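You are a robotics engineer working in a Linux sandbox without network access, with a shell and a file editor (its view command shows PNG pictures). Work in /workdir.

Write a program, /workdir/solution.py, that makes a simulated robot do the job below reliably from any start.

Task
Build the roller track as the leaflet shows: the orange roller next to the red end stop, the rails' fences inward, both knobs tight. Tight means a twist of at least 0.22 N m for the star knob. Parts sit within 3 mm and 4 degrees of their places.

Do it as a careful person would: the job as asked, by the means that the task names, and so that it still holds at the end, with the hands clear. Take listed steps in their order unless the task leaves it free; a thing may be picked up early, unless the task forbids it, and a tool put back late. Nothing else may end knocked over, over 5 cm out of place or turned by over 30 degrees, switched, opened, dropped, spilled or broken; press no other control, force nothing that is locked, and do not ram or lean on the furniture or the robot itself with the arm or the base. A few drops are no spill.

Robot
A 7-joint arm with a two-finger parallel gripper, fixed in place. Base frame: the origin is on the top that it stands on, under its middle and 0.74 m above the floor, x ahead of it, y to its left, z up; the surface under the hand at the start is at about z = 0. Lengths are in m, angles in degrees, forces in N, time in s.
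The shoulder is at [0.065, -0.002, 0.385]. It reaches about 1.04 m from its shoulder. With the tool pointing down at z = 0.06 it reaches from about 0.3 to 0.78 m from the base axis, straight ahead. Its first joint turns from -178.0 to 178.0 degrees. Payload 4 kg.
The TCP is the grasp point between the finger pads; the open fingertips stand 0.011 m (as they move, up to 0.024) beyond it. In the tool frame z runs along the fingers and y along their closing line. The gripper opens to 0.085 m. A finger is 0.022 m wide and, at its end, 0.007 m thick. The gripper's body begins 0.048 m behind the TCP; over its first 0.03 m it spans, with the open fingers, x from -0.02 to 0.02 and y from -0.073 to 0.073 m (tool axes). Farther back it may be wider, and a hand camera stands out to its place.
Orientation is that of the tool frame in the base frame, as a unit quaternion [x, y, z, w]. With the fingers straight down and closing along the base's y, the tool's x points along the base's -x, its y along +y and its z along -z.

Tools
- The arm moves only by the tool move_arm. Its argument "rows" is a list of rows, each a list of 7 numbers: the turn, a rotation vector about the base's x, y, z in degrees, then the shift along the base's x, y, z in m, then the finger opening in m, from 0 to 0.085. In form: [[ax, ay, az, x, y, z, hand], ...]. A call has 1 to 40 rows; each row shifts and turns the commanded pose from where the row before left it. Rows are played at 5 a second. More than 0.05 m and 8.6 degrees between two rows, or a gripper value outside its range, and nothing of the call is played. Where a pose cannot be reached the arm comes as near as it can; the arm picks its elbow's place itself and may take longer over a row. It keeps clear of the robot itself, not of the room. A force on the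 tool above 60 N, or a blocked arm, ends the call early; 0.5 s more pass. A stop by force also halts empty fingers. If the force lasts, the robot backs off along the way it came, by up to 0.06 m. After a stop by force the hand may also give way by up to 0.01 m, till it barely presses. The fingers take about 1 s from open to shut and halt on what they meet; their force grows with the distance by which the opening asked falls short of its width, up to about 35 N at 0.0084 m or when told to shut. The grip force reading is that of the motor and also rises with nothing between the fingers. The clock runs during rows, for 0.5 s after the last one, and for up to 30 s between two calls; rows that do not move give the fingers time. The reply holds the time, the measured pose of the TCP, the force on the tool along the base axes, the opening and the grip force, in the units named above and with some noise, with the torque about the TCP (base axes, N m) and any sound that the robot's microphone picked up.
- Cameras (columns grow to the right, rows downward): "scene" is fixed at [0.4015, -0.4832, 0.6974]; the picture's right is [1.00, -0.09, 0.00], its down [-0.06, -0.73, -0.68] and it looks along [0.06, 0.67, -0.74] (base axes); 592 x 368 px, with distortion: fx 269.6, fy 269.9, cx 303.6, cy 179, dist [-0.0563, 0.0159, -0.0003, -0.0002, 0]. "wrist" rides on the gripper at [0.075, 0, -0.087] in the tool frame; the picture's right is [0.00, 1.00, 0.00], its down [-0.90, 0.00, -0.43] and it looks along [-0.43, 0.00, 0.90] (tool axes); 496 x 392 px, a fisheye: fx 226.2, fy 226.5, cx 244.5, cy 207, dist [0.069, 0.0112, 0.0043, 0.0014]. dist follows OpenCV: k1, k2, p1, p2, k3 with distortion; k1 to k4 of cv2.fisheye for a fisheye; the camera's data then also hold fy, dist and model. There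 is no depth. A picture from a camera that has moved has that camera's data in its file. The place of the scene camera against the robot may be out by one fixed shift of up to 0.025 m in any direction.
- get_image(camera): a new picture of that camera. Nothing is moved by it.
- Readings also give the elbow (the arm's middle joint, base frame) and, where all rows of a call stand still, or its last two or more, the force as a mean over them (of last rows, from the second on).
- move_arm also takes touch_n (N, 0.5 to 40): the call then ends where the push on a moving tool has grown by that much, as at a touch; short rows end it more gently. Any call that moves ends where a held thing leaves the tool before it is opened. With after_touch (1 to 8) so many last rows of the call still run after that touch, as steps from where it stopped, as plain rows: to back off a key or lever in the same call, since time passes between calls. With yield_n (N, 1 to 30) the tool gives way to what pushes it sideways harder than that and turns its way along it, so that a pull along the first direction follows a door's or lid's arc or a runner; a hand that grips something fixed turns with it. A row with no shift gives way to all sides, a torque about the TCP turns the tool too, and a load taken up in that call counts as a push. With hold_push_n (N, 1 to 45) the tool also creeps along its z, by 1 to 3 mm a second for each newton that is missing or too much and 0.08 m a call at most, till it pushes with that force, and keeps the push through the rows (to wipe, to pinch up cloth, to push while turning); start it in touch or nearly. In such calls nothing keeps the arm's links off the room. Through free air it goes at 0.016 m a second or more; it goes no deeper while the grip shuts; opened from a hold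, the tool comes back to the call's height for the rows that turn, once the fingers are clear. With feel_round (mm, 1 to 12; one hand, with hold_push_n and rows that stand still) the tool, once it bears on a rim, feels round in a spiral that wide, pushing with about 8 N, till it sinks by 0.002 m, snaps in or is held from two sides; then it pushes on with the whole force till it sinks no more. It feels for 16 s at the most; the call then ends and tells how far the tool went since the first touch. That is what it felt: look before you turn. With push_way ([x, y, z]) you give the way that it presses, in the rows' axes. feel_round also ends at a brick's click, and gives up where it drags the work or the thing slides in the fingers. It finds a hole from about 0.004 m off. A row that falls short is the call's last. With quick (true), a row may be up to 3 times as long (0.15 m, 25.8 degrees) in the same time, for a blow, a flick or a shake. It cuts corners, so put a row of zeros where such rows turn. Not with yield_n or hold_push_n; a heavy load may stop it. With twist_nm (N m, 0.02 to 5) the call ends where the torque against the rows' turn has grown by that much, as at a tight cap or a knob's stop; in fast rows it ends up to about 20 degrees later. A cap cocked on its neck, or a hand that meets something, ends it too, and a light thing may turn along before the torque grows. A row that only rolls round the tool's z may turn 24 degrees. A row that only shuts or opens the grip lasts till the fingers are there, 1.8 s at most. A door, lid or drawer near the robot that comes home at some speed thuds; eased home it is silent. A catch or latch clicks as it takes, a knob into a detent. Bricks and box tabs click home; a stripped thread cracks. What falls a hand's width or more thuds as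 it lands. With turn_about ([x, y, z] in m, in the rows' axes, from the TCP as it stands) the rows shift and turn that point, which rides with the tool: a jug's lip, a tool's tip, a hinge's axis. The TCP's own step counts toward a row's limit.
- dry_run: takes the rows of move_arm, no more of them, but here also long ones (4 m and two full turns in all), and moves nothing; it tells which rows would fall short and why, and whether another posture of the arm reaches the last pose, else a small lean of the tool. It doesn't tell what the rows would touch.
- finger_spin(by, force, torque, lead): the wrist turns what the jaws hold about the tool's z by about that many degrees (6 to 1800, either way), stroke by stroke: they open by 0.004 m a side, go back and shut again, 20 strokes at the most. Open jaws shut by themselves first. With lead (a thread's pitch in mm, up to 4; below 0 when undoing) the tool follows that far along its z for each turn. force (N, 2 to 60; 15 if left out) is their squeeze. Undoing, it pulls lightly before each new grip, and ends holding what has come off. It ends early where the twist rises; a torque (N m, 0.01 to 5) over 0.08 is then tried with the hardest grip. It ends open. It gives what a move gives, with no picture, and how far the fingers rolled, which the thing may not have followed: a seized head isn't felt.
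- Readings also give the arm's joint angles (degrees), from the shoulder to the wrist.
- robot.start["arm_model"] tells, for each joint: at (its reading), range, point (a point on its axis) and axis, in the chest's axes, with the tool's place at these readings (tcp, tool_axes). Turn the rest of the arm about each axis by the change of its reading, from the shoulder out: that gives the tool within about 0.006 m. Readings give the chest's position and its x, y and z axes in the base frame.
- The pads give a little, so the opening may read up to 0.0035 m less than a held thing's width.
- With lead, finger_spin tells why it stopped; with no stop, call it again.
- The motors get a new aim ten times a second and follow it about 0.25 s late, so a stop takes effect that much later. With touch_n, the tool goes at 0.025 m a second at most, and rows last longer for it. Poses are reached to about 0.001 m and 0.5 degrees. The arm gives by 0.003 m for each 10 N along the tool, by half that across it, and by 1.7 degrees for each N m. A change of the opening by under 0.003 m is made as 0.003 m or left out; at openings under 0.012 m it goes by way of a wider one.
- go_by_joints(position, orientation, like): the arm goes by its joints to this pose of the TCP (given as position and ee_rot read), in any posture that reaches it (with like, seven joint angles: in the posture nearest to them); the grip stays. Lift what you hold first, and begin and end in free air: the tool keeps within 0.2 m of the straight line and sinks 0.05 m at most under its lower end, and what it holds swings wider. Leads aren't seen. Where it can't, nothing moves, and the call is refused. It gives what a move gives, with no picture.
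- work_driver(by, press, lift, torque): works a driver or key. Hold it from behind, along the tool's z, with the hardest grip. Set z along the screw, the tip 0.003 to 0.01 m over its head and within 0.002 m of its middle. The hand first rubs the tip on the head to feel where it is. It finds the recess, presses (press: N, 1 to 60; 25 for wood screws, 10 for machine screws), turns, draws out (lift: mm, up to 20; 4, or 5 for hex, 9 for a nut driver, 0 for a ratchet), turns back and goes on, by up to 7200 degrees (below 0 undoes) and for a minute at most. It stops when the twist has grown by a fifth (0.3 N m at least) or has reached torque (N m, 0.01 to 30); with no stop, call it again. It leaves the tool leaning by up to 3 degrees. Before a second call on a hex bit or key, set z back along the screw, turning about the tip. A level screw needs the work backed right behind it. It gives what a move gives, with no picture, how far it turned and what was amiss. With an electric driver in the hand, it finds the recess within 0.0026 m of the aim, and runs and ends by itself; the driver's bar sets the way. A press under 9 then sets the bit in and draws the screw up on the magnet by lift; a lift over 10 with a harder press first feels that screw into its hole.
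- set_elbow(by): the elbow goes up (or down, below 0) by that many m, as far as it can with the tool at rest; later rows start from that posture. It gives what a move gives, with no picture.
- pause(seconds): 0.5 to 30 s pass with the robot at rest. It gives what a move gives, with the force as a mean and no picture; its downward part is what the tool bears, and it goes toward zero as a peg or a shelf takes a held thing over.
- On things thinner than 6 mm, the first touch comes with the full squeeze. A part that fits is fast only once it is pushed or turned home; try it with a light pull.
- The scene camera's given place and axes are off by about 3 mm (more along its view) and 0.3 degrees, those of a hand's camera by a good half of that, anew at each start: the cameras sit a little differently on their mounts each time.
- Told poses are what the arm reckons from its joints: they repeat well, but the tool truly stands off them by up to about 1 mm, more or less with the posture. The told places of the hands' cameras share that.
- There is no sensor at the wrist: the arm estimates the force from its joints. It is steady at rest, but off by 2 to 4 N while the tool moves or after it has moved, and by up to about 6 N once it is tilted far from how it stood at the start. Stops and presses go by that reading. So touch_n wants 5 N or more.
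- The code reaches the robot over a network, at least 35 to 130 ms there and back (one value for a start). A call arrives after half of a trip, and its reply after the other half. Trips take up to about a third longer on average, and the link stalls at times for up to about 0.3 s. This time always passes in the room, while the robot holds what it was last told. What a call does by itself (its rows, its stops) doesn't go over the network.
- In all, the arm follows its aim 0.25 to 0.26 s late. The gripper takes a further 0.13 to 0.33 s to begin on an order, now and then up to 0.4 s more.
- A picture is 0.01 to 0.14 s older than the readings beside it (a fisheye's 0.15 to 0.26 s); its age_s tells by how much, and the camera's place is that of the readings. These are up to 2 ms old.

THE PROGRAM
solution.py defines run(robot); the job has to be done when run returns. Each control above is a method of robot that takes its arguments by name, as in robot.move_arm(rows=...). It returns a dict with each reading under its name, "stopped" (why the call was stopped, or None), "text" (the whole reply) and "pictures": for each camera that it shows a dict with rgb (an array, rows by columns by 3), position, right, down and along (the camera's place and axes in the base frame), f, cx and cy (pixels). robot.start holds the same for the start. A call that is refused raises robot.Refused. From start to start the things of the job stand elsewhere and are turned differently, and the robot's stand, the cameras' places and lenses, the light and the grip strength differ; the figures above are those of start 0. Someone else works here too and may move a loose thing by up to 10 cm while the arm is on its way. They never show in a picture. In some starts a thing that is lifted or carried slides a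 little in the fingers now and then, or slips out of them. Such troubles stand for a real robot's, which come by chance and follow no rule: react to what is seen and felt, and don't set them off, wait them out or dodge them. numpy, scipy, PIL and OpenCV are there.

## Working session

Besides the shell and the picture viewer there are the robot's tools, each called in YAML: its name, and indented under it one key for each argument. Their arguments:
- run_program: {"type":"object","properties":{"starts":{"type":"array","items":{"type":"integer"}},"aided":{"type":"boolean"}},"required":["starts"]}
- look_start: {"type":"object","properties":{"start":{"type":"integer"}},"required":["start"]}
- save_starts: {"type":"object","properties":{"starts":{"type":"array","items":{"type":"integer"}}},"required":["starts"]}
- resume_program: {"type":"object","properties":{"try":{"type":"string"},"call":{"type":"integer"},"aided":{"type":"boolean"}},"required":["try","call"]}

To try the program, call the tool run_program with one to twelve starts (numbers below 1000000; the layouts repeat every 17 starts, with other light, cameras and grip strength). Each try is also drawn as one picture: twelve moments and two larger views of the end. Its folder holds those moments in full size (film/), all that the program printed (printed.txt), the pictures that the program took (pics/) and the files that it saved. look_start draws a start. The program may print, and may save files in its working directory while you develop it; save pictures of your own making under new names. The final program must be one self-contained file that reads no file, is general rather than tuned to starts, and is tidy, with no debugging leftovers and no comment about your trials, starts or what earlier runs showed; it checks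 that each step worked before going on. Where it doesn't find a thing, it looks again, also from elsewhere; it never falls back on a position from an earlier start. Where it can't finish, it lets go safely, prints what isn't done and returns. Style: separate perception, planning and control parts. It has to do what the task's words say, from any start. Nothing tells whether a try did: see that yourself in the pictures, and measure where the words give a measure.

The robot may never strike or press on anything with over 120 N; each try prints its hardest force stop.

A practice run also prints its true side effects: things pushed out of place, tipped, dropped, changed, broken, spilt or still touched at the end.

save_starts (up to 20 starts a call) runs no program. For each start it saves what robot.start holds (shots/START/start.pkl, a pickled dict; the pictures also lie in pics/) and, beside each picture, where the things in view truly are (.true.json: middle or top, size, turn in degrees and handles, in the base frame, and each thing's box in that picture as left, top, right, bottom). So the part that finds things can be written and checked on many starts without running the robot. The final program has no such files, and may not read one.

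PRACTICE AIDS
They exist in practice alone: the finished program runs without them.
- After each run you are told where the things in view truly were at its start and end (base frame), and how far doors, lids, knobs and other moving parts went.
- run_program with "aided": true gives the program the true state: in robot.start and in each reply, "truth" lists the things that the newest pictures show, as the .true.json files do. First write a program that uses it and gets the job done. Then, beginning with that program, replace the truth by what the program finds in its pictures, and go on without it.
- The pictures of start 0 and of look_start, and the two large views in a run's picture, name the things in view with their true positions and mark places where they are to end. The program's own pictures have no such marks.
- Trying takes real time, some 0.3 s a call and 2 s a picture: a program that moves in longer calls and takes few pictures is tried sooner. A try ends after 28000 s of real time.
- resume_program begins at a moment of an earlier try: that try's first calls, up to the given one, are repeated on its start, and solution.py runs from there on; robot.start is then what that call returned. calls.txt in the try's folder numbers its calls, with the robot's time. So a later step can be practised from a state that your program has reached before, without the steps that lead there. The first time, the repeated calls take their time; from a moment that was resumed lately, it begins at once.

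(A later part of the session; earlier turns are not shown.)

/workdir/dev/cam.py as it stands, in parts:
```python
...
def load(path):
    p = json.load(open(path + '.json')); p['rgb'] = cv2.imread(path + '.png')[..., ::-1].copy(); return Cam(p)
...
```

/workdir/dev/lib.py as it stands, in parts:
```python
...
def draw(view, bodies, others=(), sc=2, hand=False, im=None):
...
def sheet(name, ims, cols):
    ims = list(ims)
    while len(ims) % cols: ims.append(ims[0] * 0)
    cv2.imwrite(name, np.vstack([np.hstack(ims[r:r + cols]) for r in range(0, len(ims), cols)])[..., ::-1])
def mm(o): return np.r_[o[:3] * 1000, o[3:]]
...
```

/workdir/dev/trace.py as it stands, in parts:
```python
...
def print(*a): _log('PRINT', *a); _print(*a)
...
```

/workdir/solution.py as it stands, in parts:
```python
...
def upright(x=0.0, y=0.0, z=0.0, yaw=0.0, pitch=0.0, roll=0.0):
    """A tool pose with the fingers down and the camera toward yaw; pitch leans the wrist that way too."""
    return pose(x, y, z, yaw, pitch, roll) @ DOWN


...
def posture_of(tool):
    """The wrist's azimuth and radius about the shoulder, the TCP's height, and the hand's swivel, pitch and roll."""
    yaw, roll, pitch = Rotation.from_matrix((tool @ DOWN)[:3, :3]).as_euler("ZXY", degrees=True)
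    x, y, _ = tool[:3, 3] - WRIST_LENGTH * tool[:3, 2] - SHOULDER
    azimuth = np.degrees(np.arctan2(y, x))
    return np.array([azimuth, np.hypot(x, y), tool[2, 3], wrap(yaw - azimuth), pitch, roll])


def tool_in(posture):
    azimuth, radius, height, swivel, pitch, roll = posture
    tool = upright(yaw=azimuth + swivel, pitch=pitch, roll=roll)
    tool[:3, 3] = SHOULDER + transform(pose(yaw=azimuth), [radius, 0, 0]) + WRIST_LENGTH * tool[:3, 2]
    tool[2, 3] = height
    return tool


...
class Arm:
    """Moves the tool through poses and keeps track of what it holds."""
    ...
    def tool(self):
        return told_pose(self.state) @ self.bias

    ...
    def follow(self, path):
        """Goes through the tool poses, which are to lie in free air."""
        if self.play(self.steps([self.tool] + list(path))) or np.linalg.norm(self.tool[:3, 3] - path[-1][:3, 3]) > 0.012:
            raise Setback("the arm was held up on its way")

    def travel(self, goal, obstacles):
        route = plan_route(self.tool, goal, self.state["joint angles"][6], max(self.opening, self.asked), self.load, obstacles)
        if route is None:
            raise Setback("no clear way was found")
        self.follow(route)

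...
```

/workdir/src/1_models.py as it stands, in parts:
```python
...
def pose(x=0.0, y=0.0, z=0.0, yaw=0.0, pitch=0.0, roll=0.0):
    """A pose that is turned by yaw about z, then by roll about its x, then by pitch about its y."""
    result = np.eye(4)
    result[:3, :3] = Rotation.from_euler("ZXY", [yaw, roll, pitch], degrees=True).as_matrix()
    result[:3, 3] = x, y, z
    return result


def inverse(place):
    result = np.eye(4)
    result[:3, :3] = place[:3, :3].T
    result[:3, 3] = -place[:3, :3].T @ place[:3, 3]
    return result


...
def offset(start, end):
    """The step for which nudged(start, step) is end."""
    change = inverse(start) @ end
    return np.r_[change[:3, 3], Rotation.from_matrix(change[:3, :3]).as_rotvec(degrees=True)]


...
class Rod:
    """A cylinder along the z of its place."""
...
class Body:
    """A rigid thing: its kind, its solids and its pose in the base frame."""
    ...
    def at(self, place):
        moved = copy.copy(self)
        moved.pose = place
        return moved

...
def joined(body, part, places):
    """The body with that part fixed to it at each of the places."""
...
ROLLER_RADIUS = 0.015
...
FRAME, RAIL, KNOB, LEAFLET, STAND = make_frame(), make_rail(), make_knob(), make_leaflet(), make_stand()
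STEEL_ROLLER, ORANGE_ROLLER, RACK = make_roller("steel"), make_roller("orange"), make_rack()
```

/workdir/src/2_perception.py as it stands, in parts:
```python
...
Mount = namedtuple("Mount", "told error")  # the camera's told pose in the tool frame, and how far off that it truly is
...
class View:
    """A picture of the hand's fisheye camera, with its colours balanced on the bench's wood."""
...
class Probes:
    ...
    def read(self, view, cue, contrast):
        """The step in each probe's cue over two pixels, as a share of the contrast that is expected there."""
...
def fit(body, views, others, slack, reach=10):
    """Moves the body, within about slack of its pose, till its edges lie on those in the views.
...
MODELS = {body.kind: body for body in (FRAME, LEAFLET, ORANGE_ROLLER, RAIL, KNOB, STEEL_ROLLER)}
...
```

```bash
cd /workdir; grep -n "orange\|rail" runs/012_start0/trace.txt | head -3 | cut -c1-50; awk '/take.*/{c++} 1' runs/012_start0/trace.txt | sed -n '150,290p' | sed 's/ J \[[^]]*\]//; s/the force on the tool changed.*//' | cut -c1-210
```

```text
11:    stock 8.2s [('frame', 0.332, 0.2, -0.0, -90
96:    fit47 v26 confirm.refit orange roller s0.97
99:    fit48 v27 confirm.refit orange roller s0.94
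#141 197.7 put.lay_rail.follow 3  [0.4119, 0.1996, 0.1125] y-90.7 p5.4 r0.5 F [0.0, 1.0, -1.9] T [-0.13, 0.01, 0.03] g 0.0029 30.2
#142 198.5 put.lay_rail.follow 1  [0.4112, 0.1988, 0.1031] y-90.3 p5.4 r0.4 F [1.0, -0.2, -1.9] T [0.05, 0.16, 0.1] g 0.0029 30.8
#143 200.4 put.lay_rail.feel_to 1 ['touch_n'] [0.4127, 0.1992, 0.0824] y-90.2 p5.9 r0.4 F [-0.6, 0.2, 0.2] T [-0.2, -0.18, 0.02] g 0.0029 30.6 stopped in row 1: 
#144 201.7 put.lay_rail.feel_to 0  [0.4121, 0.1995, 0.0826] y-90.3 p5.7 r0.5 F [0.5, -0.7, -0.5] T [0.19, -0.14, -0.01] g 0.0029 29.9
#145 203.3 put.set_opening 1  [0.4121, 0.1996, 0.0825] y-90.2 p5.3 r-0.1 F [-0.2, -0.6, -1.1] T [0.03, -0.05, 0.0] g 0.014 0.1
#146 204.3 put.follow 2  [0.4124, 0.1925, 0.1525] y-90.2 p5.3 r-0.0 F [0.3, 1.2, -0.3] T [-0.22, 0.01, -0.02] g 0.014 0.1
#147 205.4 put.inspect.look.shoot 0  [0.4122, 0.1926, 0.1521] y-90.2 p5.3 r-0.1 F [0.1, 1.0, -0.5] T [-0.19, 0.01, -0.02] g 0.014 0.0
    fit63 v37 inspect.locate_frame frame s0.78 n353 moved [ 0.12 -0.87 -0.03  0.16 -0.2   0.26] at [331.  200.4  -0.3] -90.0
    fit64 v37 put.inspect rail s0.83 n180 moved [-0.55 -0.36 -0.81  0.55 -0.01 -0.05] at [433.7 201.5  47.1] -90.1
#149 211.8 take.travel.follow 22  [0.414, -0.2843, 0.1482] y-17.6 p-0.0 r0.5 F [0.1, 0.6, -0.3] T [-0.01, 0.12, 0.13] g 0.0499 0.0
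#150 212.9 take.look.shoot 0  [0.4143, -0.2841, 0.1487] y-17.6 p-0.0 r0.5 F [0.0, 0.5, -0.4] T [0.02, 0.11, 0.13] g 0.0499 0.1
    fit65 v38 confirm.refit knob s0.92 n96 moved [-0.13 -0.   -0.07 -0.    0.   -0.76] at [ 414.6 -284.4    0. ] -17.9
#152 214.0 take.follow 2  [0.4144, -0.2853, 0.084] y-17.7 p-0.1 r0.0 F [-0.5, 0.5, -0.1] T [0.0, -0.08, -0.01] g 0.0499 0.0
#153 215.1 take.look.shoot 0  [0.4143, -0.2852, 0.0842] y-17.6 p-0.2 r0.0 F [-0.2, 1.0, -0.6] T [-0.09, -0.08, -0.01] g 0.0499 0.0
    fit66 v39 confirm.refit knob s0.94 n106 moved [-0.17 -0.07  0.12 -0.    0.   -0.04] at [ 414.4 -284.5    0.1] -18.0
#155 217.2 take.feel_to 1 ['touch_n'] [0.4138, -0.2844, 0.0488] y-18.1 p-0.0 r-0.0 F [-1.7, 1.3, -0.1] T [-0.13, -0.2, 0.06] g 0.0499 0.1
#156 218.8 take.grip.set_opening 1  [0.4142, -0.2849, 0.0489] y-18.1 p0.3 r-0.2 F [-1.8, 1.4, 0.2] T [-0.15, -0.24, 0.0] g 0.0325 34.9
#157 219.7 take.follow 2  [0.4136, -0.2844, 0.0941] y-18.1 p0.3 r-0.2 F [0.5, 0.9, -0.4] T [-0.07, 0.08, -0.05] g 0.0325 35.1
#158 226.3 put.aim.travel.follow 26  [0.2301, 0.2018, 0.1243] y79.7 p-0.3 r0.0 F [-0.2, 0.3, 1.3] T [-0.02, -0.05, 0.05] g 0.0325 34.7
#159 227.4 put.aim.look.shoot 0  [0.2299, 0.2016, 0.1243] y79.7 p-0.2 r0.0 F [-0.3, 0.4, 1.4] T [-0.04, -0.08, 0.06] g 0.0325 34.9
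    fit67 v40 aim.locate_frame frame s0.74 n352 moved [ 0.27  0.94  0.17 -0.18  0.12 -0.09] at [331.9 200.1  -0.1] -90.0
    fit68 v40 put.aim knob s0.93 n56 moved [-0.36  0.09 -0.3  -0.11 -0.3   0.07] at [230.5 201.   75. ] 79.8
#161 229.6 put.set_knob.follow 1  [0.2285, 0.2, 0.1168] y79.7 p0.3 r0.4 F [0.9, 1.4, -1.3] T [-0.17, 0.08, 0.03] g 0.0325 35.2
#162 230.7 put.set_knob.feel_to 1 ['touch_n'] [0.2279, 0.2001, 0.1046] y79.7 p0.5 r0.4 F [-1.6, -1.3, 2.2] T [-0.23, 0.13, 0.06] g 0.0325 35.1
#163 232.9 put.set_knob 8 ['hold_push_n'] [0.2277, 0.2002, 0.1044] y19.8 p0.6 r0.5 F [-5.0, -1.0, 6.8] T [-0.02, -0.14, -0.01] g 0.0325 34.8
#164 234.5 put.set_opening 1  [0.2277, 0.2002, 0.1044] y19.8 p0.5 r0.6 F [-1.1, 0.2, -0.9] T [-0.01, -0.19, -0.03] g 0.046 0.1
#165 235.4 put.follow 1  [0.2297, 0.201, 0.133] y19.8 p0.6 r0.5 F [-0.1, 0.0, 0.1] T [-0.12, -0.14, -0.09] g 0.0463 0.3
#166 236.4 put.inspect.look.shoot 0  [0.2297, 0.2008, 0.1327] y19.8 p0.6 r0.3 F [-0.1, 0.0, 0.1] T [-0.12, -0.14, -0.09] g 0.0463 0.1
    fit69 v41 inspect.locate_frame frame s0.73 n399 moved [ 0.26 -0.17 -0.63 -0.07 -0.11 -0.08] at [331.8 199.9  -0.8] -90.1
    fit70 v41 put.inspect knob s0.82 n102 moved [ 0.92  0.34  0.33 -0.5  -0.29  0.05] at [227.5 200.1  55.4] 20.0
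#168 241.9 tighten.travel.follow 20  [0.2277, 0.2004, 0.1335] y140.0 p0.0 r-0.0 F [-2.3, 1.4, 0.0] T [-0.18, -0.27, 0.07] g 0.046 0.0
#169 242.9 tighten.look.shoot 0  [0.2277, 0.2004, 0.1339] y139.9 p-0.0 r-0.1 F [-2.2, 1.4, -0.1] T [-0.17, -0.27, 0.07] g 0.046 0.1
    fit71 v42 tighten.locate_frame frame s0.58 n312 moved [-0.79  0.95  0.3   0.19  0.04  0.21] at [332.7 200.6  -0.5] -89.9
    fit72 v42 insist.tighten knob s0.89 n104 moved [ 1.5  -1.09  0.15  0.01  0.02 -0.3 ] at [229.3 199.6  55.6] 19.7
#171 245.3 tighten.feel_to 1 ['touch_n'] [0.228, 0.1992, 0.104] y139.9 p0.0 r-0.0 F [0.5, 0.4, -0.1] T [-0.07, 0.01, 0.09] g 0.046 0.0
#172 247.2 tighten.grip.set_opening 1  [0.2283, 0.1995, 0.104] y139.9 p-0.0 r-0.1 F [0.5, 0.6, 0.0] T [-0.09, 0.0, 0.04] g 0.0325 34.6
#173 253.2 tighten 27 ['hold_push_n'] [0.2275, 0.2016, 0.1034] y-70.0 p0.1 r0.2 F [-1.2, 1.8, 0.8] T [0.3, 0.27, 0.06] g 0.0325 34.3
#174 254.4 tighten.set_opening 1  [0.2283, 0.1993, 0.1024] y-70.0 p0.1 r0.2 F [1.8, -1.2, -0.5] T [0.18, 0.26, -0.02] g 0.046 0.2
#175 261.2 tighten.follow 31  [0.2303, 0.2, 0.1029] y169.9 p-0.1 r0.1 F [-0.6, 0.5, -0.4] T [-0.04, -0.11, 0.01] g 0.046 0.0
#176 262.5 tighten.grip.set_opening 1  [0.2301, 0.1996, 0.1033] y169.8 p-0.1 r0.2 F [-0.1, -0.1, -0.6] T [0.03, -0.03, 0.0] g 0.0325 34.9
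#177 269.3 tighten 31 ['hold_push_n'] [0.227, 0.2023, 0.1027] y-70.2 p0.4 r0.1 F [-5.4, 7.5, 8.3] T [0.04, 0.13, -0.01] g 0.0325 35.2
#178 271.1 tighten.set_opening 1  [0.2269, 0.2023, 0.1027] y-70.3 p0.4 r0.1 F [0.1, 1.6, -0.5] T [-0.2, -0.04, -0.02] g 0.046 0.0
#179 277.9 tighten.follow 31  [0.2336, 0.1968, 0.1003] y169.6 p-0.9 r0.1 F [-0.5, -0.1, -1.6] T [-0.06, -0.1, -0.05] g 0.046 0.1
#180 279.8 tighten.grip.set_opening 1  [0.2338, 0.1986, 0.1007] y169.8 p-0.9 r-0.1 F [-0.9, 3.6, 0.4] T [0.16, -0.06, -0.06] g 0.0372 34.2
PRINT Setback: the fingers did not shut on the knob
#181 281.4 let_go.set_opening 1  [0.2338, 0.1987, 0.1008] y169.8 p-0.9 r-0.1 F [0.1, 0.5, -1.5] T [-0.12, -0.07, -0.06] g 0.0497 0.0
#182 282.4 let_go 2  [0.2327, 0.1957, 0.1588] y169.6 p-0.7 r0.3 F [0.8, -0.7, 0.5] T [0.11, 0.1, -0.12] g 0.0497 0.2
#183 284.6 tighten.travel.follow 7  [0.2273, 0.2001, 0.1345] y139.8 p-0.1 r0.0 F [0.3, 0.3, 0.6] T [-0.01, 0.01, 0.06] g 0.0455 0.0
#184 285.6 tighten.look.shoot 0  [0.2272, 0.2002, 0.1341] y139.8 p-0.1 r0.0 F [0.6, 0.3, 0.6] T [0.01, 0.01, 0.09] g 0.0455 0.1
    fit73 v43 tighten.locate_frame frame s0.57 n314 moved [-0.24  0.93  0.61  0.22  0.12  0.19] at [332.7 200.1  -0.2] -89.9
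    fit74 v43 insist.tighten knob s0.89 n101 moved [ 1.08 -1.03 -0.54  0.01 -0.02 -6.17] at [228.9 199.5  54.9] 13.8
#186 288.1 tighten.feel_to 1 ['touch_n'] [0.2282, 0.1996, 0.1034] y139.8 p-0.2 r0.2 F [0.6, 2.3, -0.3] T [-0.31, 0.08, 0.05] g 0.0455 0.0
#187 290.0 tighten.grip.set_opening 1  [0.2284, 0.1998, 0.1038] y139.8 p-0.1 r0.1 F [1.6, 3.0, 0.2] T [-0.22, 0.05, 0.04] g 0.0341 35.5
#188 295.9 tighten 27 ['hold_push_n'] [0.2276, 0.2007, 0.1032] y-70.0 p-0.1 r0.5 F [-1.0, 5.9, 4.5] T [-0.44, 0.13, 0.03] g 0.0325 35.2
#189 297.5 tighten.set_opening 1  [0.2274, 0.2007, 0.1031] y-70.0 p-0.2 r0.5 F [0.0, 1.1, -0.8] T [-0.19, 0.05, 0.02] g 0.046 0.0
#190 304.3 tighten.follow 31  [0.2301, 0.1984, 0.1015] y169.9 p-0.0 r-0.3 F [0.9, 0.1, -1.0] T [0.02, 0.11, 0.03] g 0.046 0.0
#191 305.5 tighten.grip.set_opening 1  [0.2306, 0.1993, 0.1018] y169.6 p0.1 r-0.1 F [0.5, 3.7, -0.2] T [-0.11, -0.03, 0.02] g 0.0325 34.4
#192 312.5 tighten 31 ['hold_push_n'] [0.227, 0.2025, 0.1009] y-70.2 p0.6 r0.1 F [-5.0, 10.0, 10.1] T [-0.12, 0.31, 0.13] g 0.0325 34.9
#193 314.1 tighten.set_opening 1  [0.2269, 0.2025, 0.1009] y-70.5 p0.7 r0.0 F [1.4, 1.8, 0.1] T [-0.27, 0.27, 0.1] g 0.046 0.0
#194 320.9 tighten.follow 31  [0.2334, 0.1942, 0.0997] y169.6 p-0.9 r0.1 F [0.8, 2.4, -0.9] T [-0.4, 0.14, 0.03] g 0.046 0.0
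#195 322.2 tighten.grip.set_opening 1  [0.234, 0.1986, 0.1009] y169.7 p-0.9 r-0.6 F [1.6, 7.0, 1.4] T [-0.12, -0.05, -0.05] g 0.0369 34.8
PRINT Setback: the fingers did not shut on the knob
#196 324.0 let_go.set_opening 1  [0.234, 0.1986, 0.1008] y169.7 p-0.9 r-0.5 F [0.3, 1.6, -0.8] T [-0.23, -0.08, -0.02] g 0.0497 0.0
#197 325.1 let_go 2  [0.233, 0.1943, 0.1584] y169.6 p-0.7 r-0.1 F [2.3, 2.9, -1.7] T [-0.48, 0.25, -0.11] g 0.0497 0.1
#198 327.3 tighten.travel.follow 7  [0.2267, 0.2007, 0.1342] y139.8 p-0.6 r0.5 F [0.4, 3.0, -0.4] T [-0.42, 0.04, 0.08] g 0.0463 0.1
#199 328.4 tighten.look.shoot 0  [0.2269, 0.2008, 0.1345] y139.9 p-0.5 r0.4 F [0.4, 3.2, -0.4] T [-0.45, 0.04, 0.07] g 0.0463 0.0
    fit75 v44 tighten.locate_frame frame s0.58 n308 moved [-0.26  1.09  0.68  0.2   0.05  0.17] at [332.9 200.1  -0.1] -90.0
    fit76 v44 insist.tighten knob s0.89 n94 moved [ 1.32 -1.08 -1.88  0.   -0.03 -8.58] at [229.2 199.6  53.5] 11.4
#201 330.8 tighten.feel_to 1 ['touch_n'] [0.2281, 0.199, 0.1018] y140.0 p-0.2 r0.3 F [-0.2, -0.2, -0.7] T [0.07, -0.01, 0.03] g 0.0463 0.1
#202 332.7 tighten.grip.set_opening 1  [0.2285, 0.1997, 0.102] y140.0 p-0.2 r0.1 F [1.0, 1.3, 0.0] T [0.14, -0.09, -0.02] g 0.0348 35.0
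#203 338.8 tighten 27 ['hold_push_n'] [0.2275, 0.2005, 0.1013] y-70.4 p0.4 r0.3 F [-0.8, 3.5, 9.9] T [0.36, 0.37, 0.02] g 0.0343 34.6
#204 340.8 tighten.set_opening 1  [0.2275, 0.2004, 0.1013] y-70.5 p0.4 r0.3 F [1.1, -1.6, -0.2] T [0.33, 0.19, 0.02] g 0.0455 0.0
#205 347.5 tighten.follow 31  [0.2313, 0.1983, 0.0996] y169.9 p-0.3 r0.1 F [-0.4, 1.9, -1.0] T [-0.29, -0.16, -0.1] g 0.0455 0.0
#206 349.4 tighten.grip.set_opening 1  [0.2307, 0.1992, 0.0997] y169.8 p-0.4 r-0.1 F [-0.8, 4.9, 0.3] T [-0.2, -0.09, -0.07] g 0.0341 34.7
#207 356.3 tighten 30 ['hold_push_n'] [0.2267, 0.2033, 0.0986] y-69.6 p0.8 r-0.0 F [-9.2, 9.8, 9.4] T [0.24, -0.07, 0.01] g 0.0325 34.7
#208 357.9 tighten.set_opening 1  [0.2266, 0.2032, 0.0986] y-69.6 p0.8 r-0.0 F [0.2, -0.3, 0.4] T [-0.09, 0.03, 0.0] g 0.046 0.0
#209 364.7 tighten.follow 31  [0.2342, 0.1938, 0.097] y169.6 p-1.1 r0.1 F [0.1, 0.7, -0.6] T [0.14, -0.23, 0.0] g 0.0463 0.5
#210 365.9 tighten.grip.set_opening 1  [0.2344, 0.1986, 0.0983] y169.7 p-1.0 r-0.4 F [0.2, 6.0, 0.8] T [0.49, -0.02, -0.05] g 0.0372 34.5
PRINT Setback: the fingers did not shut on the knob
#211 367.7 let_go.set_opening 1  [0.2344, 0.1986, 0.0983] y169.7 p-1.0 r-0.4 F [0.9, -1.1, -1.8] T [0.13, 0.12, -0.01] g 0.0497 0.1
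#212 368.9 let_go 2  [0.2337, 0.1927, 0.1568] y169.7 p-0.9 r0.1 F [-2.4, 0.7, -1.0] T [-0.14, -0.36, -0.01] g 0.0497 0.1
#213 371.1 tighten.travel.follow 7  [0.226, 0.2011, 0.1336] y139.8 p-0.3 r0.5 F [0.2, 0.5, -0.3] T [-0.07, 0.13, 0.07] g 0.0455 0.0
#214 372.2 tighten.look.shoot 0  [0.2267, 0.2013, 0.1345] y139.8 p-0.2 r0.3 F [1.0, 0.7, -0.1] T [-0.11, 0.22, 0.03] g 0.0455 0.1
    fit77 v45 tighten.locate_frame frame s0.63 n309 moved [-0.2   1.45  0.89  0.25  0.05  0.21] at [333.2 200.1   0.1] -89.9
    fit78 v45 insist.tighten knob s0.91 n100 moved [ 0.6  -0.59 -3.39  0.01  0.   -3.82] at [229.5 199.5  52.5] 16.4
#216 374.6 tighten.feel_to 1 ['touch_n'] [0.2284, 0.1989, 0.101] y139.9 p-0.2 r0.3 F [0.3, 0.0, -0.3] T [-0.15, -0.04, 0.01] g 0.0455 0.1
#217 376.0 tighten.grip.set_opening 1  [0.2287, 0.1993, 0.101] y139.9 p-0.2 r0.3 F [0.7, -0.3, 0.3] T [0.01, -0.01, -0.04] g 0.0325 34.8
#218 382.0 tighten 27 ['hold_push_n'] [0.2275, 0.2009, 0.1003] y-70.3 p0.2 r0.4 F [-1.8, 4.5, 8.0] T [-0.19, 0.06, 0.09] g 0.0325 35.1
#219 383.6 tighten.set_opening 1  [0.2274, 0.2009, 0.1002] y-70.4 p0.0 r0.4 F [0.0, 0.4, -0.2] T [-0.09, -0.02, 0.06] g 0.0463 0.0
#220 390.4 tighten.follow 31  [0.2316, 0.1975, 0.0981] y169.7 p-0.1 r0.0 F [1.1, 2.1, -0.7] T [-0.28, 0.2, -0.05] g 0.0463 0.0
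#221 391.8 tighten.grip.set_opening 1  [0.2319, 0.1987, 0.0985] y169.7 p-0.1 r-0.3 F [1.3, 3.9, -0.2] T [-0.09, 0.16, -0.06] g 0.0325 34.9
#222 398.6 tighten 31 ['hold_push_n'] [0.2265, 0.2033, 0.0972] y-69.6 p0.9 r0.3 F [-10.4, 8.3, 6.3] T [0.79, 0.02, -0.04] g 0.0325 34.5
#223 400.1 tighten.set_opening 1  [0.2264, 0.2033, 0.0972] y-69.8 p0.9 r0.3 F [0.2, -1.6, -1.2] T [0.27, 0.02, -0.03] g 0.046 0.0
#224 406.9 tighten.follow 31  [0.2355, 0.1935, 0.0966] y169.7 p-1.0 r-0.0 F [0.3, 0.0, 1.2] T [0.06, 0.0, -0.13] g 0.0463 0.2
#225 408.3 tighten.grip.set_opening 1  [0.2358, 0.1981, 0.0975] y169.9 p-1.0 r-0.7 F [0.2, 8.9, 2.8] T [0.0, 0.08, -0.09] g 0.0369 34.9
PRINT Setback: the fingers did not shut on the knob
#226 409.9 let_go.set_opening 1  [0.2358, 0.1981, 0.0974] y169.9 p-1.0 r-0.7 F [0.5, 0.9, -0.2] T [-0.08, 0.0, -0.04] g 0.0491 0.1
#227 411.1 let_go 2  [0.2348, 0.1934, 0.1563] y170.0 p-0.9 r-0.1 F [-0.7, -0.4, -2.1] T [0.03, -0.13, -0.1] g 0.0491 0.1
#228 413.2 tighten.travel.follow 7  [0.2281, 0.1994, 0.1344] y139.4 p-0.2 r0.5 F [0.4, 1.7, -0.5] T [-0.31, 0.09, 0.06] g 0.0463 0.0
#229 414.3 tighten.look.shoot 0  [0.2282, 0.1995, 0.1347] y139.5 p-0.2 r0.4 F [0.4, 1.8, -0.7] T [-0.32, 0.09, 0.06] g 0.0463 0.0
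    fit79 v46 tighten.locate_frame frame s0.62 n342 moved [ 0.33  0.05 -0.17  0.06  0.07 -0.02] at [333.3 199.7  -0.1] -89.9
    fit80 v46 insist.tighten knob s0.84 n92 moved [ 0.74 -0.13 -3.91 -0.01  0.01  9.03] at [229.5 199.6  51.7] 29.2
#231 416.7 tighten.feel_to 1 ['touch_n'] [0.2287, 0.1999, 0.0999] y140.5 p-0.2 r0.1 F [0.7, -0.5, 0.6] T [-0.03, 0.09, -0.01] g 0.0463 0.0
#232 418.1 tighten.grip.set_opening 1  [0.2285, 0.1997, 0.1002] y140.6 p-0.2 r0.1 F [0.2, -1.1, 1.6] T [-0.02, 0.07, 0.0] g 0.0348 35.0
#233 424.1 tighten 27 ['hold_push_n'] [0.2276, 0.2006, 0.0992] y-69.9 p0.1 r0.2 F [-1.6, 3.9, 6.4] T [-0.31, -0.01, 0.01] g 0.0348 34.9
#234 425.7 tighten.set_opening 1  [0.2276, 0.2006, 0.0992] y-70.0 p0.1 r0.2 F [0.5, 1.7, -0.8] T [-0.25, -0.04, -0.02] g 0.0463 0.0
#235 432.4 tighten.follow 31  [0.2309, 0.199, 0.0976] y170.2 p-0.4 r-0.2 F [-0.1, 2.3, -2.6] T [-0.35, -0.09, -0.02] g 0.0463 0.1
#236 433.8 tighten.grip.set_opening 1  [0.2312, 0.1993, 0.0976] y170.0 p-0.4 r-0.3 F [0.1, 3.4, -2.0] T [-0.28, -0.09, -0.03] g 0.0348 34.5
#237 440.6 tighten 31 ['hold_push_n'] [0.2275, 0.201, 0.0967] y-70.4 p0.2 r0.4 F [-8.4, 5.5, 5.0] T [0.2, -0.17, 0.01] g 0.0328 35.2
#238 442.2 tighten.set_opening 1  [0.2274, 0.2009, 0.0967] y-70.5 p0.1 r0.3 F [-0.1, -0.9, -2.1] T [0.02, -0.02, -0.04] g 0.0463 0.1
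#239 449.0 tighten.follow 31  [0.2343, 0.1972, 0.0953] y169.2 p-0.4 r-0.4 F [-1.0, 1.8, -2.0] T [-0.37, -0.23, -0.05] g 0.0463 0.0
#240 450.2 tighten.grip.set_opening 1  [0.2347, 0.1984, 0.0958] y169.4 p-0.4 r-0.7 F [-0.4, 5.1, 0.1] T [-0.36, -0.2, -0.07] g 0.0372 34.4
PRINT Setback: the fingers did not shut on the knob
#241 451.5 let_go.set_opening 1  [0.234, 0.197, 0.0947] y169.4 p-0.5 r-0.1 F [-0.6, 1.7, -0.6] T [-0.25, -0.1, 0.01] g 0.0497 0.1
#242 452.6 let_go 2  [0.2336, 0.1969, 0.1554] y169.4 p-0.2 r-0.1 F [0.6, -0.3, 0.8] T [-0.05, 0.01, -0.14] g 0.0497 0.0
PRINT Stopped: the fingers did not shut on the knob
PRINT Not done: right knob not tight, left knob not fitted
real time 618.1933031082153 cpu 23.018618101
```

```bash
cd /workdir; cat >> dev/lib.py <<'E'
class Trace:
    def __init__(s, run):
        s.d = pickle.load(open(glob.glob(f'/workdir/runs/{run}*/trace.pkl')[0], 'rb')); s.fits = s.d['fits']; s.cache = {}
    def view(s, n):
        if n not in s.cache:
            p, o, m, _ = s.d['views'][n]; v = View(p, o, Mount(*m)); v.rgb = p['rgb']; s.cache[n] = v
        return s.cache[n]
    def body(s, kind, P): return {**MODELS, 'stand': STAND, 'rack': RACK}[kind].at(P)
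    def case(s, k):
        n, kind, guess, res, others, slack, reach, sup, who = s.fits[k]
        return s.view(n), s.body(kind, guess), s.body(kind, res), [s.body(*o) for o in others], slack, reach
    def pic(s, k, sc=2, body=None):
        v, g, r, o, _, _ = s.case(k); im = draw(v, [body or r], o, sc)
        cv2.putText(im, f'fit{k} {s.fits[k][1]} {s.fits[k][7]:.2f}', (5, 22), 0, .7, (255, 255, 255), 2); return im
E
python3 - <<'E'
exec(open('dev/lib.py').read())
t=Trace('012')
rails=[t.case(k)[2].pose for k in range(len(t.fits)) if t.fits[k][1]=='rail' and 'inspect' in t.fits[k][8]]
def J(k):
    v,g,r,o,_,_=t.case(k); return t.pic(k,body=joined(FRAME,RAIL,[inverse(r.pose)@x for x in rails]).at(r.pose))
sheet('m1.png',[t.pic(28),t.pic(32),J(67),J(71)],2)
E
sed -n '63,150p' runs/012_start0/trace.txt | grep -A0 "fit\|lay_" | sed 's/ J \[[^]]*\]//; s/the force on the tool changed.*//' | cut -c1-190
```

```text
    fit37 v20 aim.locate_frame frame s0.73 n404 moved [-0.21 -0.21 -0.24  0.01 -0.01 -0.02] at [331.4 200.4  -0.2] -90.0
    fit38 v20 put.aim steel roller s0.81 n106 moved [ 0.01  0.04 -0.02 -0.   -0.2  -0.06] at [332.2 209.3  77.6] -0.3
#65 93.3 put.lay_roller.follow 1  [0.3309, 0.2083, 0.069] y-0.1 p0.2 r-0.1 F [-0.1, 0.1, -2.5] T [0.05, 0.01, 0.12] g 0.0296 35.0
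#66 95.0 put.lay_roller.feel_to 1 ['touch_n'] [0.3316, 0.2084, 0.052] y-0.2 p0.2 r-0.1 F [1.3, 1.6, -1.7] T [-0.26, 0.14, 0.06] g 0.0296 34.9 stopped in row 1: 
#67 96.4 put.lay_roller.feel_to 0  [0.3316, 0.2085, 0.0521] y-0.2 p0.2 r-0.1 F [1.3, 1.6, -1.8] T [-0.26, 0.14, 0.06] g 0.0296 34.5
--
    fit39 v21 inspect.locate_frame frame s0.74 n482 moved [ 0.19  0.05 -0.07 -0.   -0.02 -0.  ] at [331.4 200.2  -0.3] -90.0
    fit40 v21 put.inspect steel roller s0.59 n170 moved [ 0.02  0.08 -1.94  0.    1.36  0.88] at [331.6 208.6  36.5] 0.6
--
    fit41 v22 confirm.refit steel roller s0.83 n132 moved [-1.61 -0.06  0.46 -0.    0.07  0.47] at [331.  637.2  19.1] 0.1
--
    fit42 v23 confirm.refit steel roller s0.87 n122 moved [-0.12  0.18  0.44 -0.    0.09  0.01] at [330.9 637.3  19.5] 0.1
--
    fit43 v24 aim.locate_frame frame s0.73 n391 moved [ 0.12  0.17 -0.42 -0.01  0.05  0.04] at [331.6 200.1  -0.7] -90.0
    fit44 v24 put.aim steel roller s0.82 n115 moved [-0.02 -0.04 -0.16 -0.    0.2  -0.24] at [330.8 152.5  77.8] -0.3
#84 119.0 put.lay_roller.follow 1  [0.3316, 0.1523, 0.0693] y0.2 p-0.3 r-0.1 F [0.5, 1.0, -1.8] T [-0.14, 0.11, 0.11] g 0.0299 34.8
#85 120.4 put.lay_roller.feel_to 1 ['touch_n'] [0.3312, 0.1522, 0.0511] y0.2 p-0.1 r-0.2 F [1.0, -0.2, 1.5] T [-0.01, 0.46, 0.04] g 0.0299 34.6
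--
    fit45 v25 inspect.locate_frame frame s0.77 n494 moved [-0.38 -0.24  0.04 -0.07 -0.02 -0.07] at [331.3 200.5  -0.7] -90.1
    fit46 v25 put.inspect steel roller s0.59 n169 moved [-0.29  1.23 -0.32 -0.    1.16  0.53] at [331.3 153.5  36.8] 0.6
--
    fit47 v26 confirm.refit orange roller s0.97 n148 moved [-1.85  0.03  0.3  -0.   -0.01 -0.02] at [331.2 581.2  20.6] -0.0
--
    fit48 v27 confirm.refit orange roller s0.94 n122 moved [-0.29  0.33 -0.59  0.    0.06  0.04] at [330.9 581.5  20. ] 0.0
--
    fit49 v28 aim.locate_frame frame s0.79 n267 moved [ 0.01  0.51  0.17  0.1   0.07 -0.04] at [331.9 200.5  -0.5] -90.1
    fit50 v28 put.aim orange roller s0.83 n118 moved [-0.87 -0.02 -0.57  0.   -0.21 -0.02] at [331.   96.8  78.4] -0.3
#102 143.8 put.lay_roller.follow 1  [0.332, 0.0986, 0.069] y0.1 p0.2 r-9.2 F [0.0, -0.8, -3.9] T [0.02, 0.0, 0.06] g 0.0296 35.3
#103 145.3 put.lay_roller.feel_to 1 ['touch_n'] [0.3318, 0.0985, 0.0526] y0.1 p0.1 r-9.2 F [0.9, 0.1, -2.3] T [0.0, 0.18, -0.04] g 0.0296 34.9 stopped in row 1: 
#104 146.7 put.lay_roller.feel_to 0  [0.3319, 0.0985, 0.0526] y0.2 p0.1 r-9.2 F [1.0, 0.1, -2.5] T [0.02, 0.17, -0.04] g 0.0296 35.1
--
    fit51 v29 inspect.locate_frame frame s0.71 n413 moved [ 0.41 -0.23 -0.21  0.01 -0.    0.04] at [331.6 200.1  -0.7] -90.1
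    fit52 v29 put.inspect orange roller s0.90 n174 moved [-0.06 -0.26 -1.43  0.    0.91 -0.13] at [331.4  96.2  37.1] 0.0
--
    fit53 v30 confirm.refit rail s0.93 n214 moved [ 0.   -0.88  0.47  0.04 -0.02  0.03] at [ 391.2 -120.2    0.4] -0.2
--
    fit54 v31 confirm.refit rail s0.97 n180 moved [-0.05  0.08  0.22  0.03 -0.02 -0.01] at [ 391.1 -120.1    0.6] -0.2
--
    fit55 v32 aim.locate_frame frame s0.88 n394 moved [ 0.08  0.04  0.81  0.29  0.02 -0.03] at [331.7 200.    0.1] -90.1
    fit56 v32 put.aim rail s0.90 n110 moved [-0.01  0.1  -0.1   0.23 -0.82 -0.01] at [275.1 199.8  94.6] 89.5
#121 169.5 put.lay_rail.follow 3  [0.2491, 0.2004, 0.1126] y89.8 p1.0 r-0.5 F [-0.6, 0.2, -1.4] T [-0.1, -0.21, 0.04] g 0.0029 30.8
#122 170.3 put.lay_rail.follow 1  [0.2495, 0.201, 0.1021] y89.8 p1.0 r-0.5 F [-0.1, 0.3, -1.3] T [-0.07, -0.12, 0.03] g 0.0029 30.5
#123 172.1 put.lay_rail.feel_to 1 ['touch_n'] [0.2493, 0.2007, 0.0813] y90.0 p0.4 r-0.2 F [-0.1, -0.4, 0.2] T [-0.17, 0.05, -0.06] g 0.0031 30.3 stopped in row 1: 
#124 173.5 put.lay_rail.feel_to 0  [0.2493, 0.2006, 0.0814] y89.8 p0.6 r-0.2 F [-3.1, -0.7, 0.2] T [0.38, -0.01, -0.03] g 0.0029 30.5
--
    fit57 v33 inspect.locate_frame frame s0.88 n333 moved [-0.18  0.33 -0.06  0.05  0.07  0.03] at [332.  200.2   0.1] -90.0
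    fit58 v33 put.inspect rail s0.75 n181 moved [-0.62 -0.12  0.46  1.94 -0.62  0.08] at [229.  199.7  46.8] 89.9
--
    fit59 v34 confirm.refit rail s0.87 n204 moved [-0.33 -0.41  0.25  0.03 -0.03  0.  ] at [283.8 -10.9   0.6] -2.8
--
    fit60 v35 confirm.refit rail s0.94 n172 moved [-0.15 -0.13 -0.08  0.02 -0.05  0.03] at [283.6 -11.    0.5] -2.8
--
    fit61 v36 aim.locate_frame frame s0.74 n384 moved [-0.33 -0.12 -0.35 -0.01 -0.22 -0.18] at [331.9 200.5  -0.3] -90.2
    fit62 v36 put.aim rail s0.94 n103 moved [ 0.35 -0.11  0.93 -0.01  0.31  0.14] at [387.9 199.4  97.2] -89.8
#141 197.7 put.lay_rail.follow 3  [0.4119, 0.1996, 0.1125] y-90.7 p5.4 r0.5 F [0.0, 1.0, -1.9] T [-0.13, 0.01, 0.03] g 0.0029 30.2
```

View /workdir/m1.png

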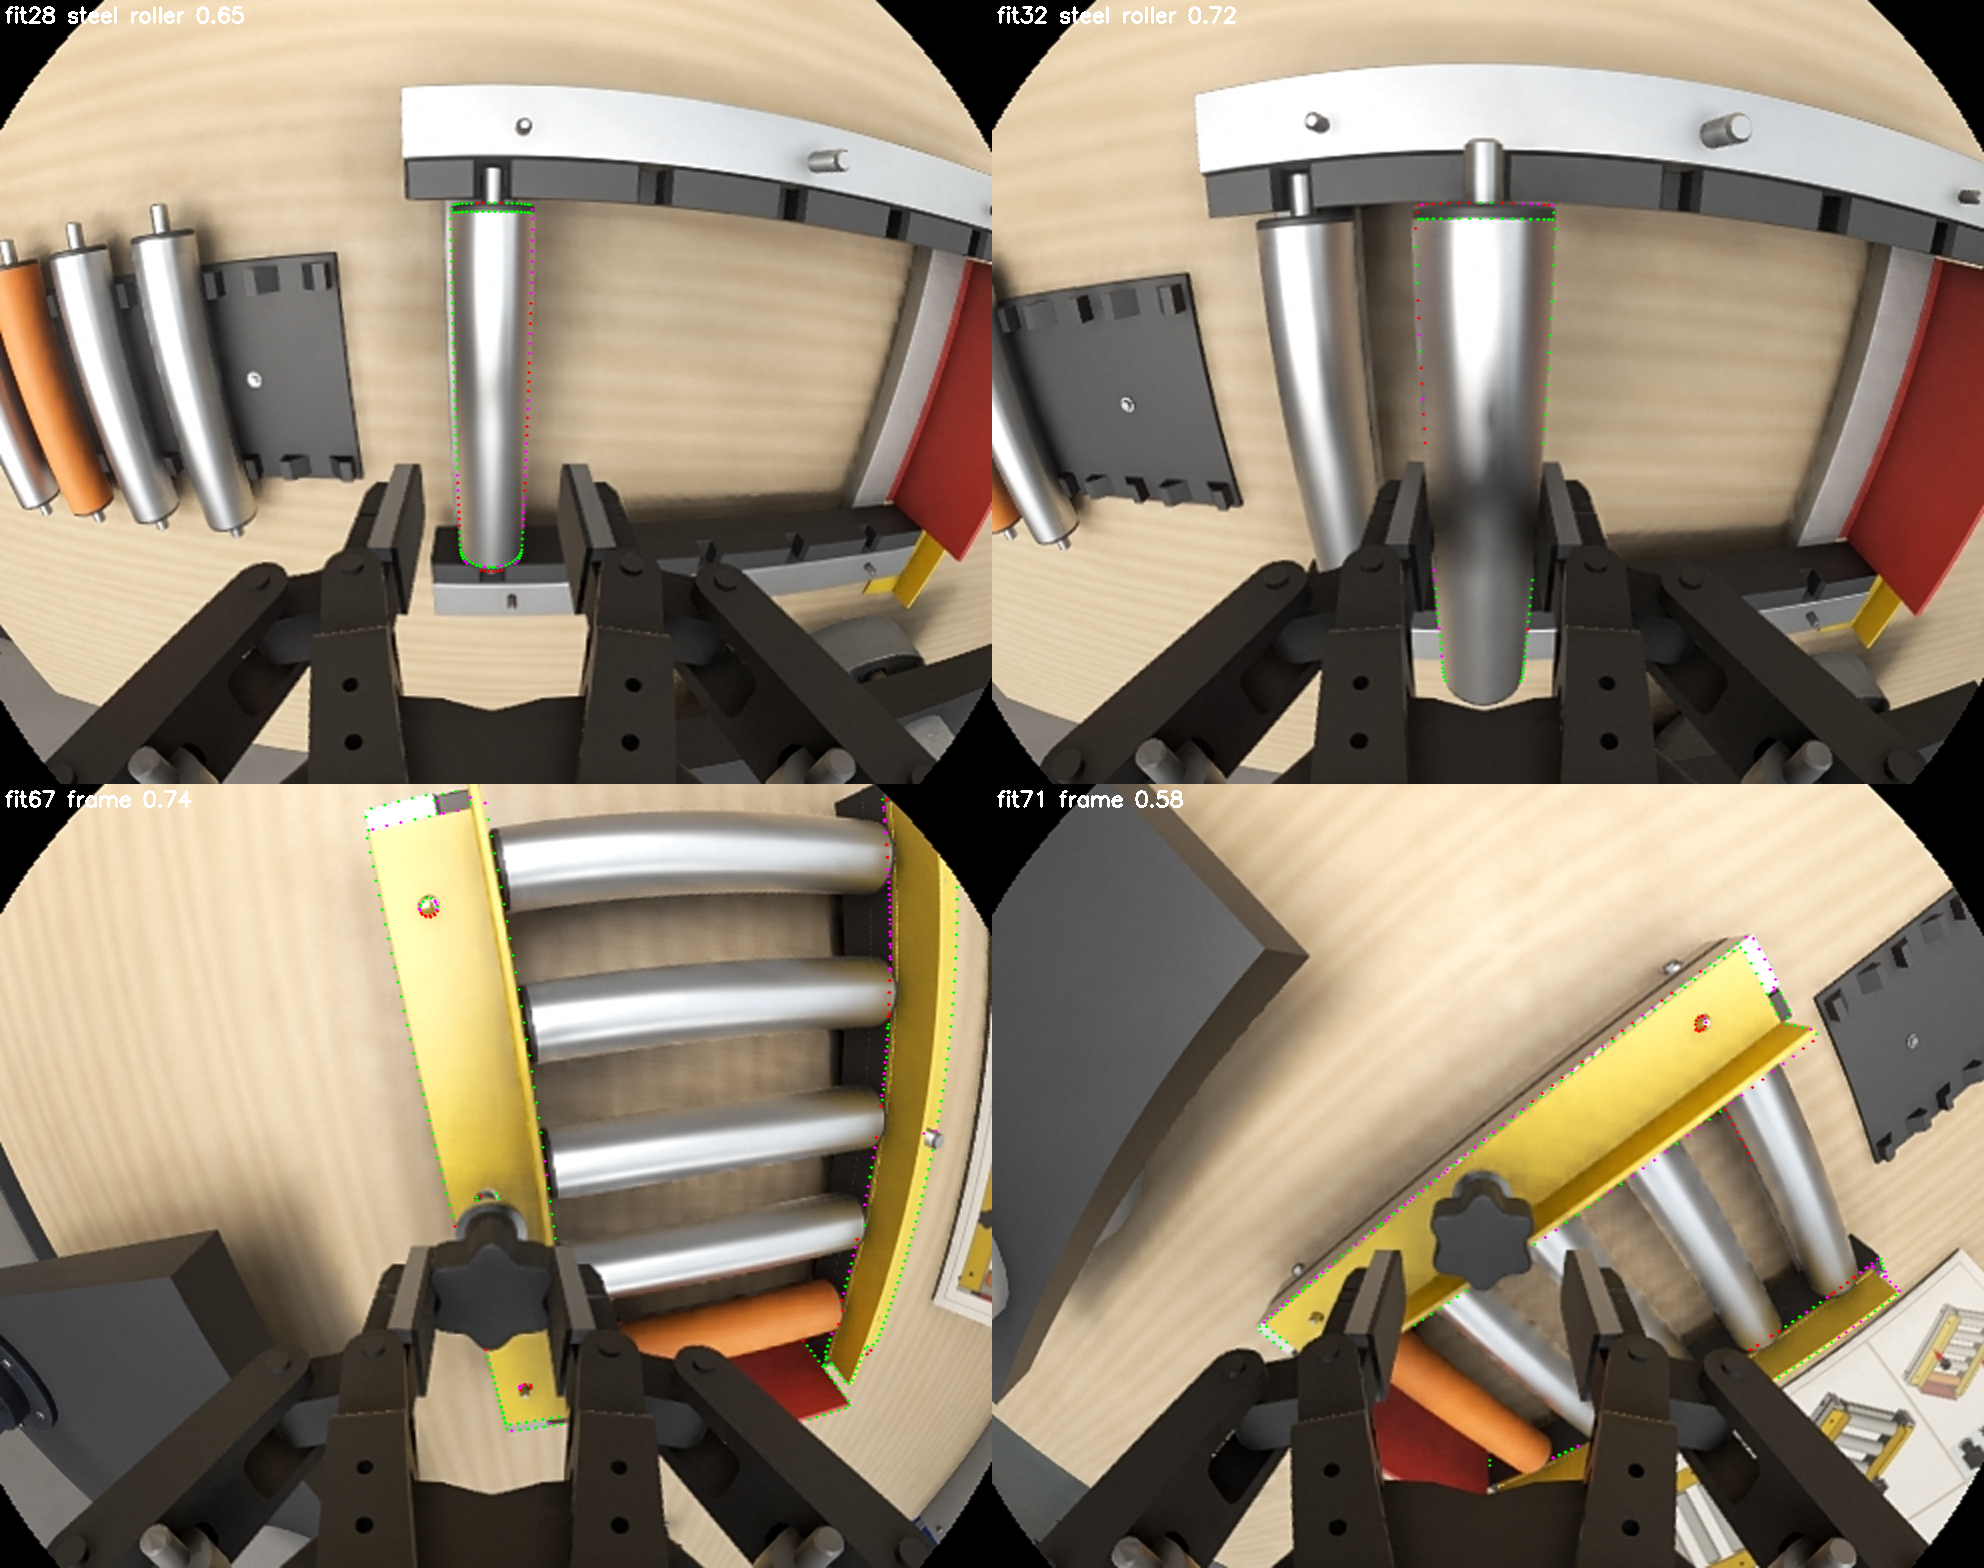

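```bash
cd /workdir; cat > dev/t20.py <<'E'
exec(open('dev/lib.py').read())
t=Trace('012')
def roller(material, traced, chamfer=0.0, axle_end=.091):
    along = pose(pitch=90)
    solids = [Rod(ROLLER_RADIUS, (-0.075, 0.075), material, "all", along)]
    for sign in (-1, 1):
        solids += [Rod(0.0146, (sign * 0.075, sign * 0.0779), "dark", "all", along),
                   Rod(0.004, (sign * 0.0779, sign * axle_end), "steel", traced, along)]
    return Body(material + " roller", solids)
for k,f in enumerate(t.fits):
    if 'roller' in f[1] and 'search' not in f[8]:
        v,g,r,o,slack,reach=t.case(k); out=f'{k} {f[8][-2][:4]}.{f[8][-1][:4]}'
        for tr in (None,'all'):
            b=roller(f[1].split()[0],tr).at(g.pose); x=fit(b,[v],o,slack,reach); out+=f' | {x.support:.2f} {x.seen} {mm(offset(g.pose,x.body.pose))[[0,1,2,4,5]]}'
        print(out)
E
python3 dev/t20.py
```

```text
23 conf.refi | 0.85 130 [-0.78  0.25  0.24  0.07  0.01] | 0.86 150 [-0.79  0.23  0.12  0.06  0.  ]
24 conf.refi | 0.87 122 [-0.14  0.19 -0.15  0.07  0.05] | 0.87 135 [-0.15  0.18 -0.16  0.07  0.04]
26 put.aim | 0.91 102 [ 0.5   0.1   0.63  0.17 -0.04] | 0.88 113 [ 0.46  0.1   0.56  0.32 -0.04]
28 put.insp | 0.65 170 [-0.39  0.51 -2.16  2.16 -0.26] | 0.63 182 [-0.39  0.48 -2.08  2.14 -0.27]
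29 conf.refi | 0.85 130 [ 0.8  -0.44  0.05 -0.08  0.18] | 0.85 150 [ 0.82 -0.42 -0.1  -0.06  0.15]
30 conf.refi | 0.88 122 [ 0.24 -0.3   0.05 -0.07  0.07] | 0.87 135 [ 0.24 -0.25  0.04 -0.07  0.03]
32 put.aim | 0.72 116 [-0.26 -0.16 -0.94  0.8  -0.09] | 0.75 127 [-0.12 -0.05 -0.2   0.24  0.01]
34 put.insp | 0.64 169 [ 0.46  0.47 -0.56  1.46  0.3 ] | 0.63 183 [ 0.39  0.51 -1.13  1.93  0.33]
35 conf.refi | 0.88 130 [-1.01  0.5   0.21  0.07  0.39] | 0.89 150 [-1.01  0.47  0.14  0.06  0.36]
36 conf.refi | 0.89 122 [-0.35 -0.03  0.18  0.11  0.02] | 0.87 135 [-0.34 -0.06  0.2   0.1  -0.01]
38 put.aim | 0.81 106 [ 0.01  0.04 -0.02 -0.2  -0.06] | 0.81 119 [-0.05 -0.02 -0.36  0.04 -0.12]
40 put.insp | 0.59 170 [ 0.02  0.08 -1.94  1.36  0.88] | 0.57 185 [-0.11  0.03 -2.68  1.94  0.83]
41 conf.refi | 0.83 132 [-1.61 -0.06  0.46  0.07  0.47] | 0.84 152 [-1.61 -0.12  0.37  0.05  0.41]
42 conf.refi | 0.87 122 [-0.12  0.18  0.44  0.09  0.01] | 0.87 135 [-0.13  0.17  0.4   0.11  0.  ]
44 put.aim | 0.82 115 [-0.02 -0.04 -0.16  0.2  -0.24] | 0.77 128 [-0.03 -0.02 -0.09  0.21 -0.22]
46 put.insp | 0.59 169 [-0.29  1.23 -0.32  1.16  0.53] | 0.55 188 [-0.38  1.22 -0.89  1.61  0.54]
47 conf.refi | 0.97 148 [-1.85  0.03  0.3  -0.01 -0.02] | 0.94 173 [-1.84  0.01  0.21 -0.03 -0.04]
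48 conf.refi | 0.94 122 [-0.29  0.33 -0.59  0.06  0.04] | 0.92 135 [-0.3   0.33 -0.64  0.09  0.04]
50 put.aim | 0.83 118 [-0.87 -0.02 -0.57 -0.21 -0.02] | 0.80 133 [-1.    0.04 -1.06  0.29  0.04]
52 put.insp | 0.90 174 [-0.06 -0.26 -1.43  0.91 -0.13] | 0.81 188 [-0.12 -0.28 -1.57  1.01 -0.15]
```

```bash
cd /workdir; cat src/[1-4]*.py > solution.py; cat >> solution.py <<'E'

def run(robot):
    np.set_printoptions(precision=2, suppress=True)
    a=Arm(robot); a.travel(tool_in([30,.3,.2,0,0,0]),[STAND]); a.follow([tool_in([30,.3,.2,0,0,0])])
    def t(name,rows,**k):
        t0=a.state['time']; T=a.tool
        try:
            a.state=robot.move_arm(rows=[list(r)+[.085] for r in rows],**k)
            print(name,'dt %.1f'%(a.state['time']-t0),'dp',(a.tool[:3,3]-T[:3,3])*1000,posture_of(a.tool)[3:],a.state['joint angles'],a.state['stopped'])
        except robot.Refused as e: print(name,'refused',str(e)[:150])
    t('roll',[[0,0,24,0,0,0]]*5); t('roll back',[[0,0,-24,0,0,0]]*10)
    t('shift',[[0,0,23,0,0,.0002]]*5); t('shift2',[[0,0,23,0.003,0,0]]*1)
    t('tilt.3',[[.3,0,-23,0,0,0]]); t('tilt2',[[2,0,-23,0,0,0]]); t('tilt8',[[8,0,20,0,0,0]])
    a.follow([tool_in([30,.3,.2,120,0,0])])
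    t('quick',[[0,0,-24,0,0,0]]*10,quick=True); t('quick tw',[[0,0,24,0,0,0]]*10,quick=True,twist_nm=.4); t('tw',[[0,0,-24,0,0,0]]*10,twist_nm=.4)
    a.travel(upright(.178,.1,.2,100,25),[STAND]); a.follow([upright(.178,.1,.2,100,25)])
    t('lean slow',[[0,0,-8,0,0,0]]*15); t('lean quick',[[0,0,15,0,0,0]]*8,quick=True); t('lean tw',[[0,0,-8,0,0,0]]*15,twist_nm=.4)
E
```

```text
(no output)
```

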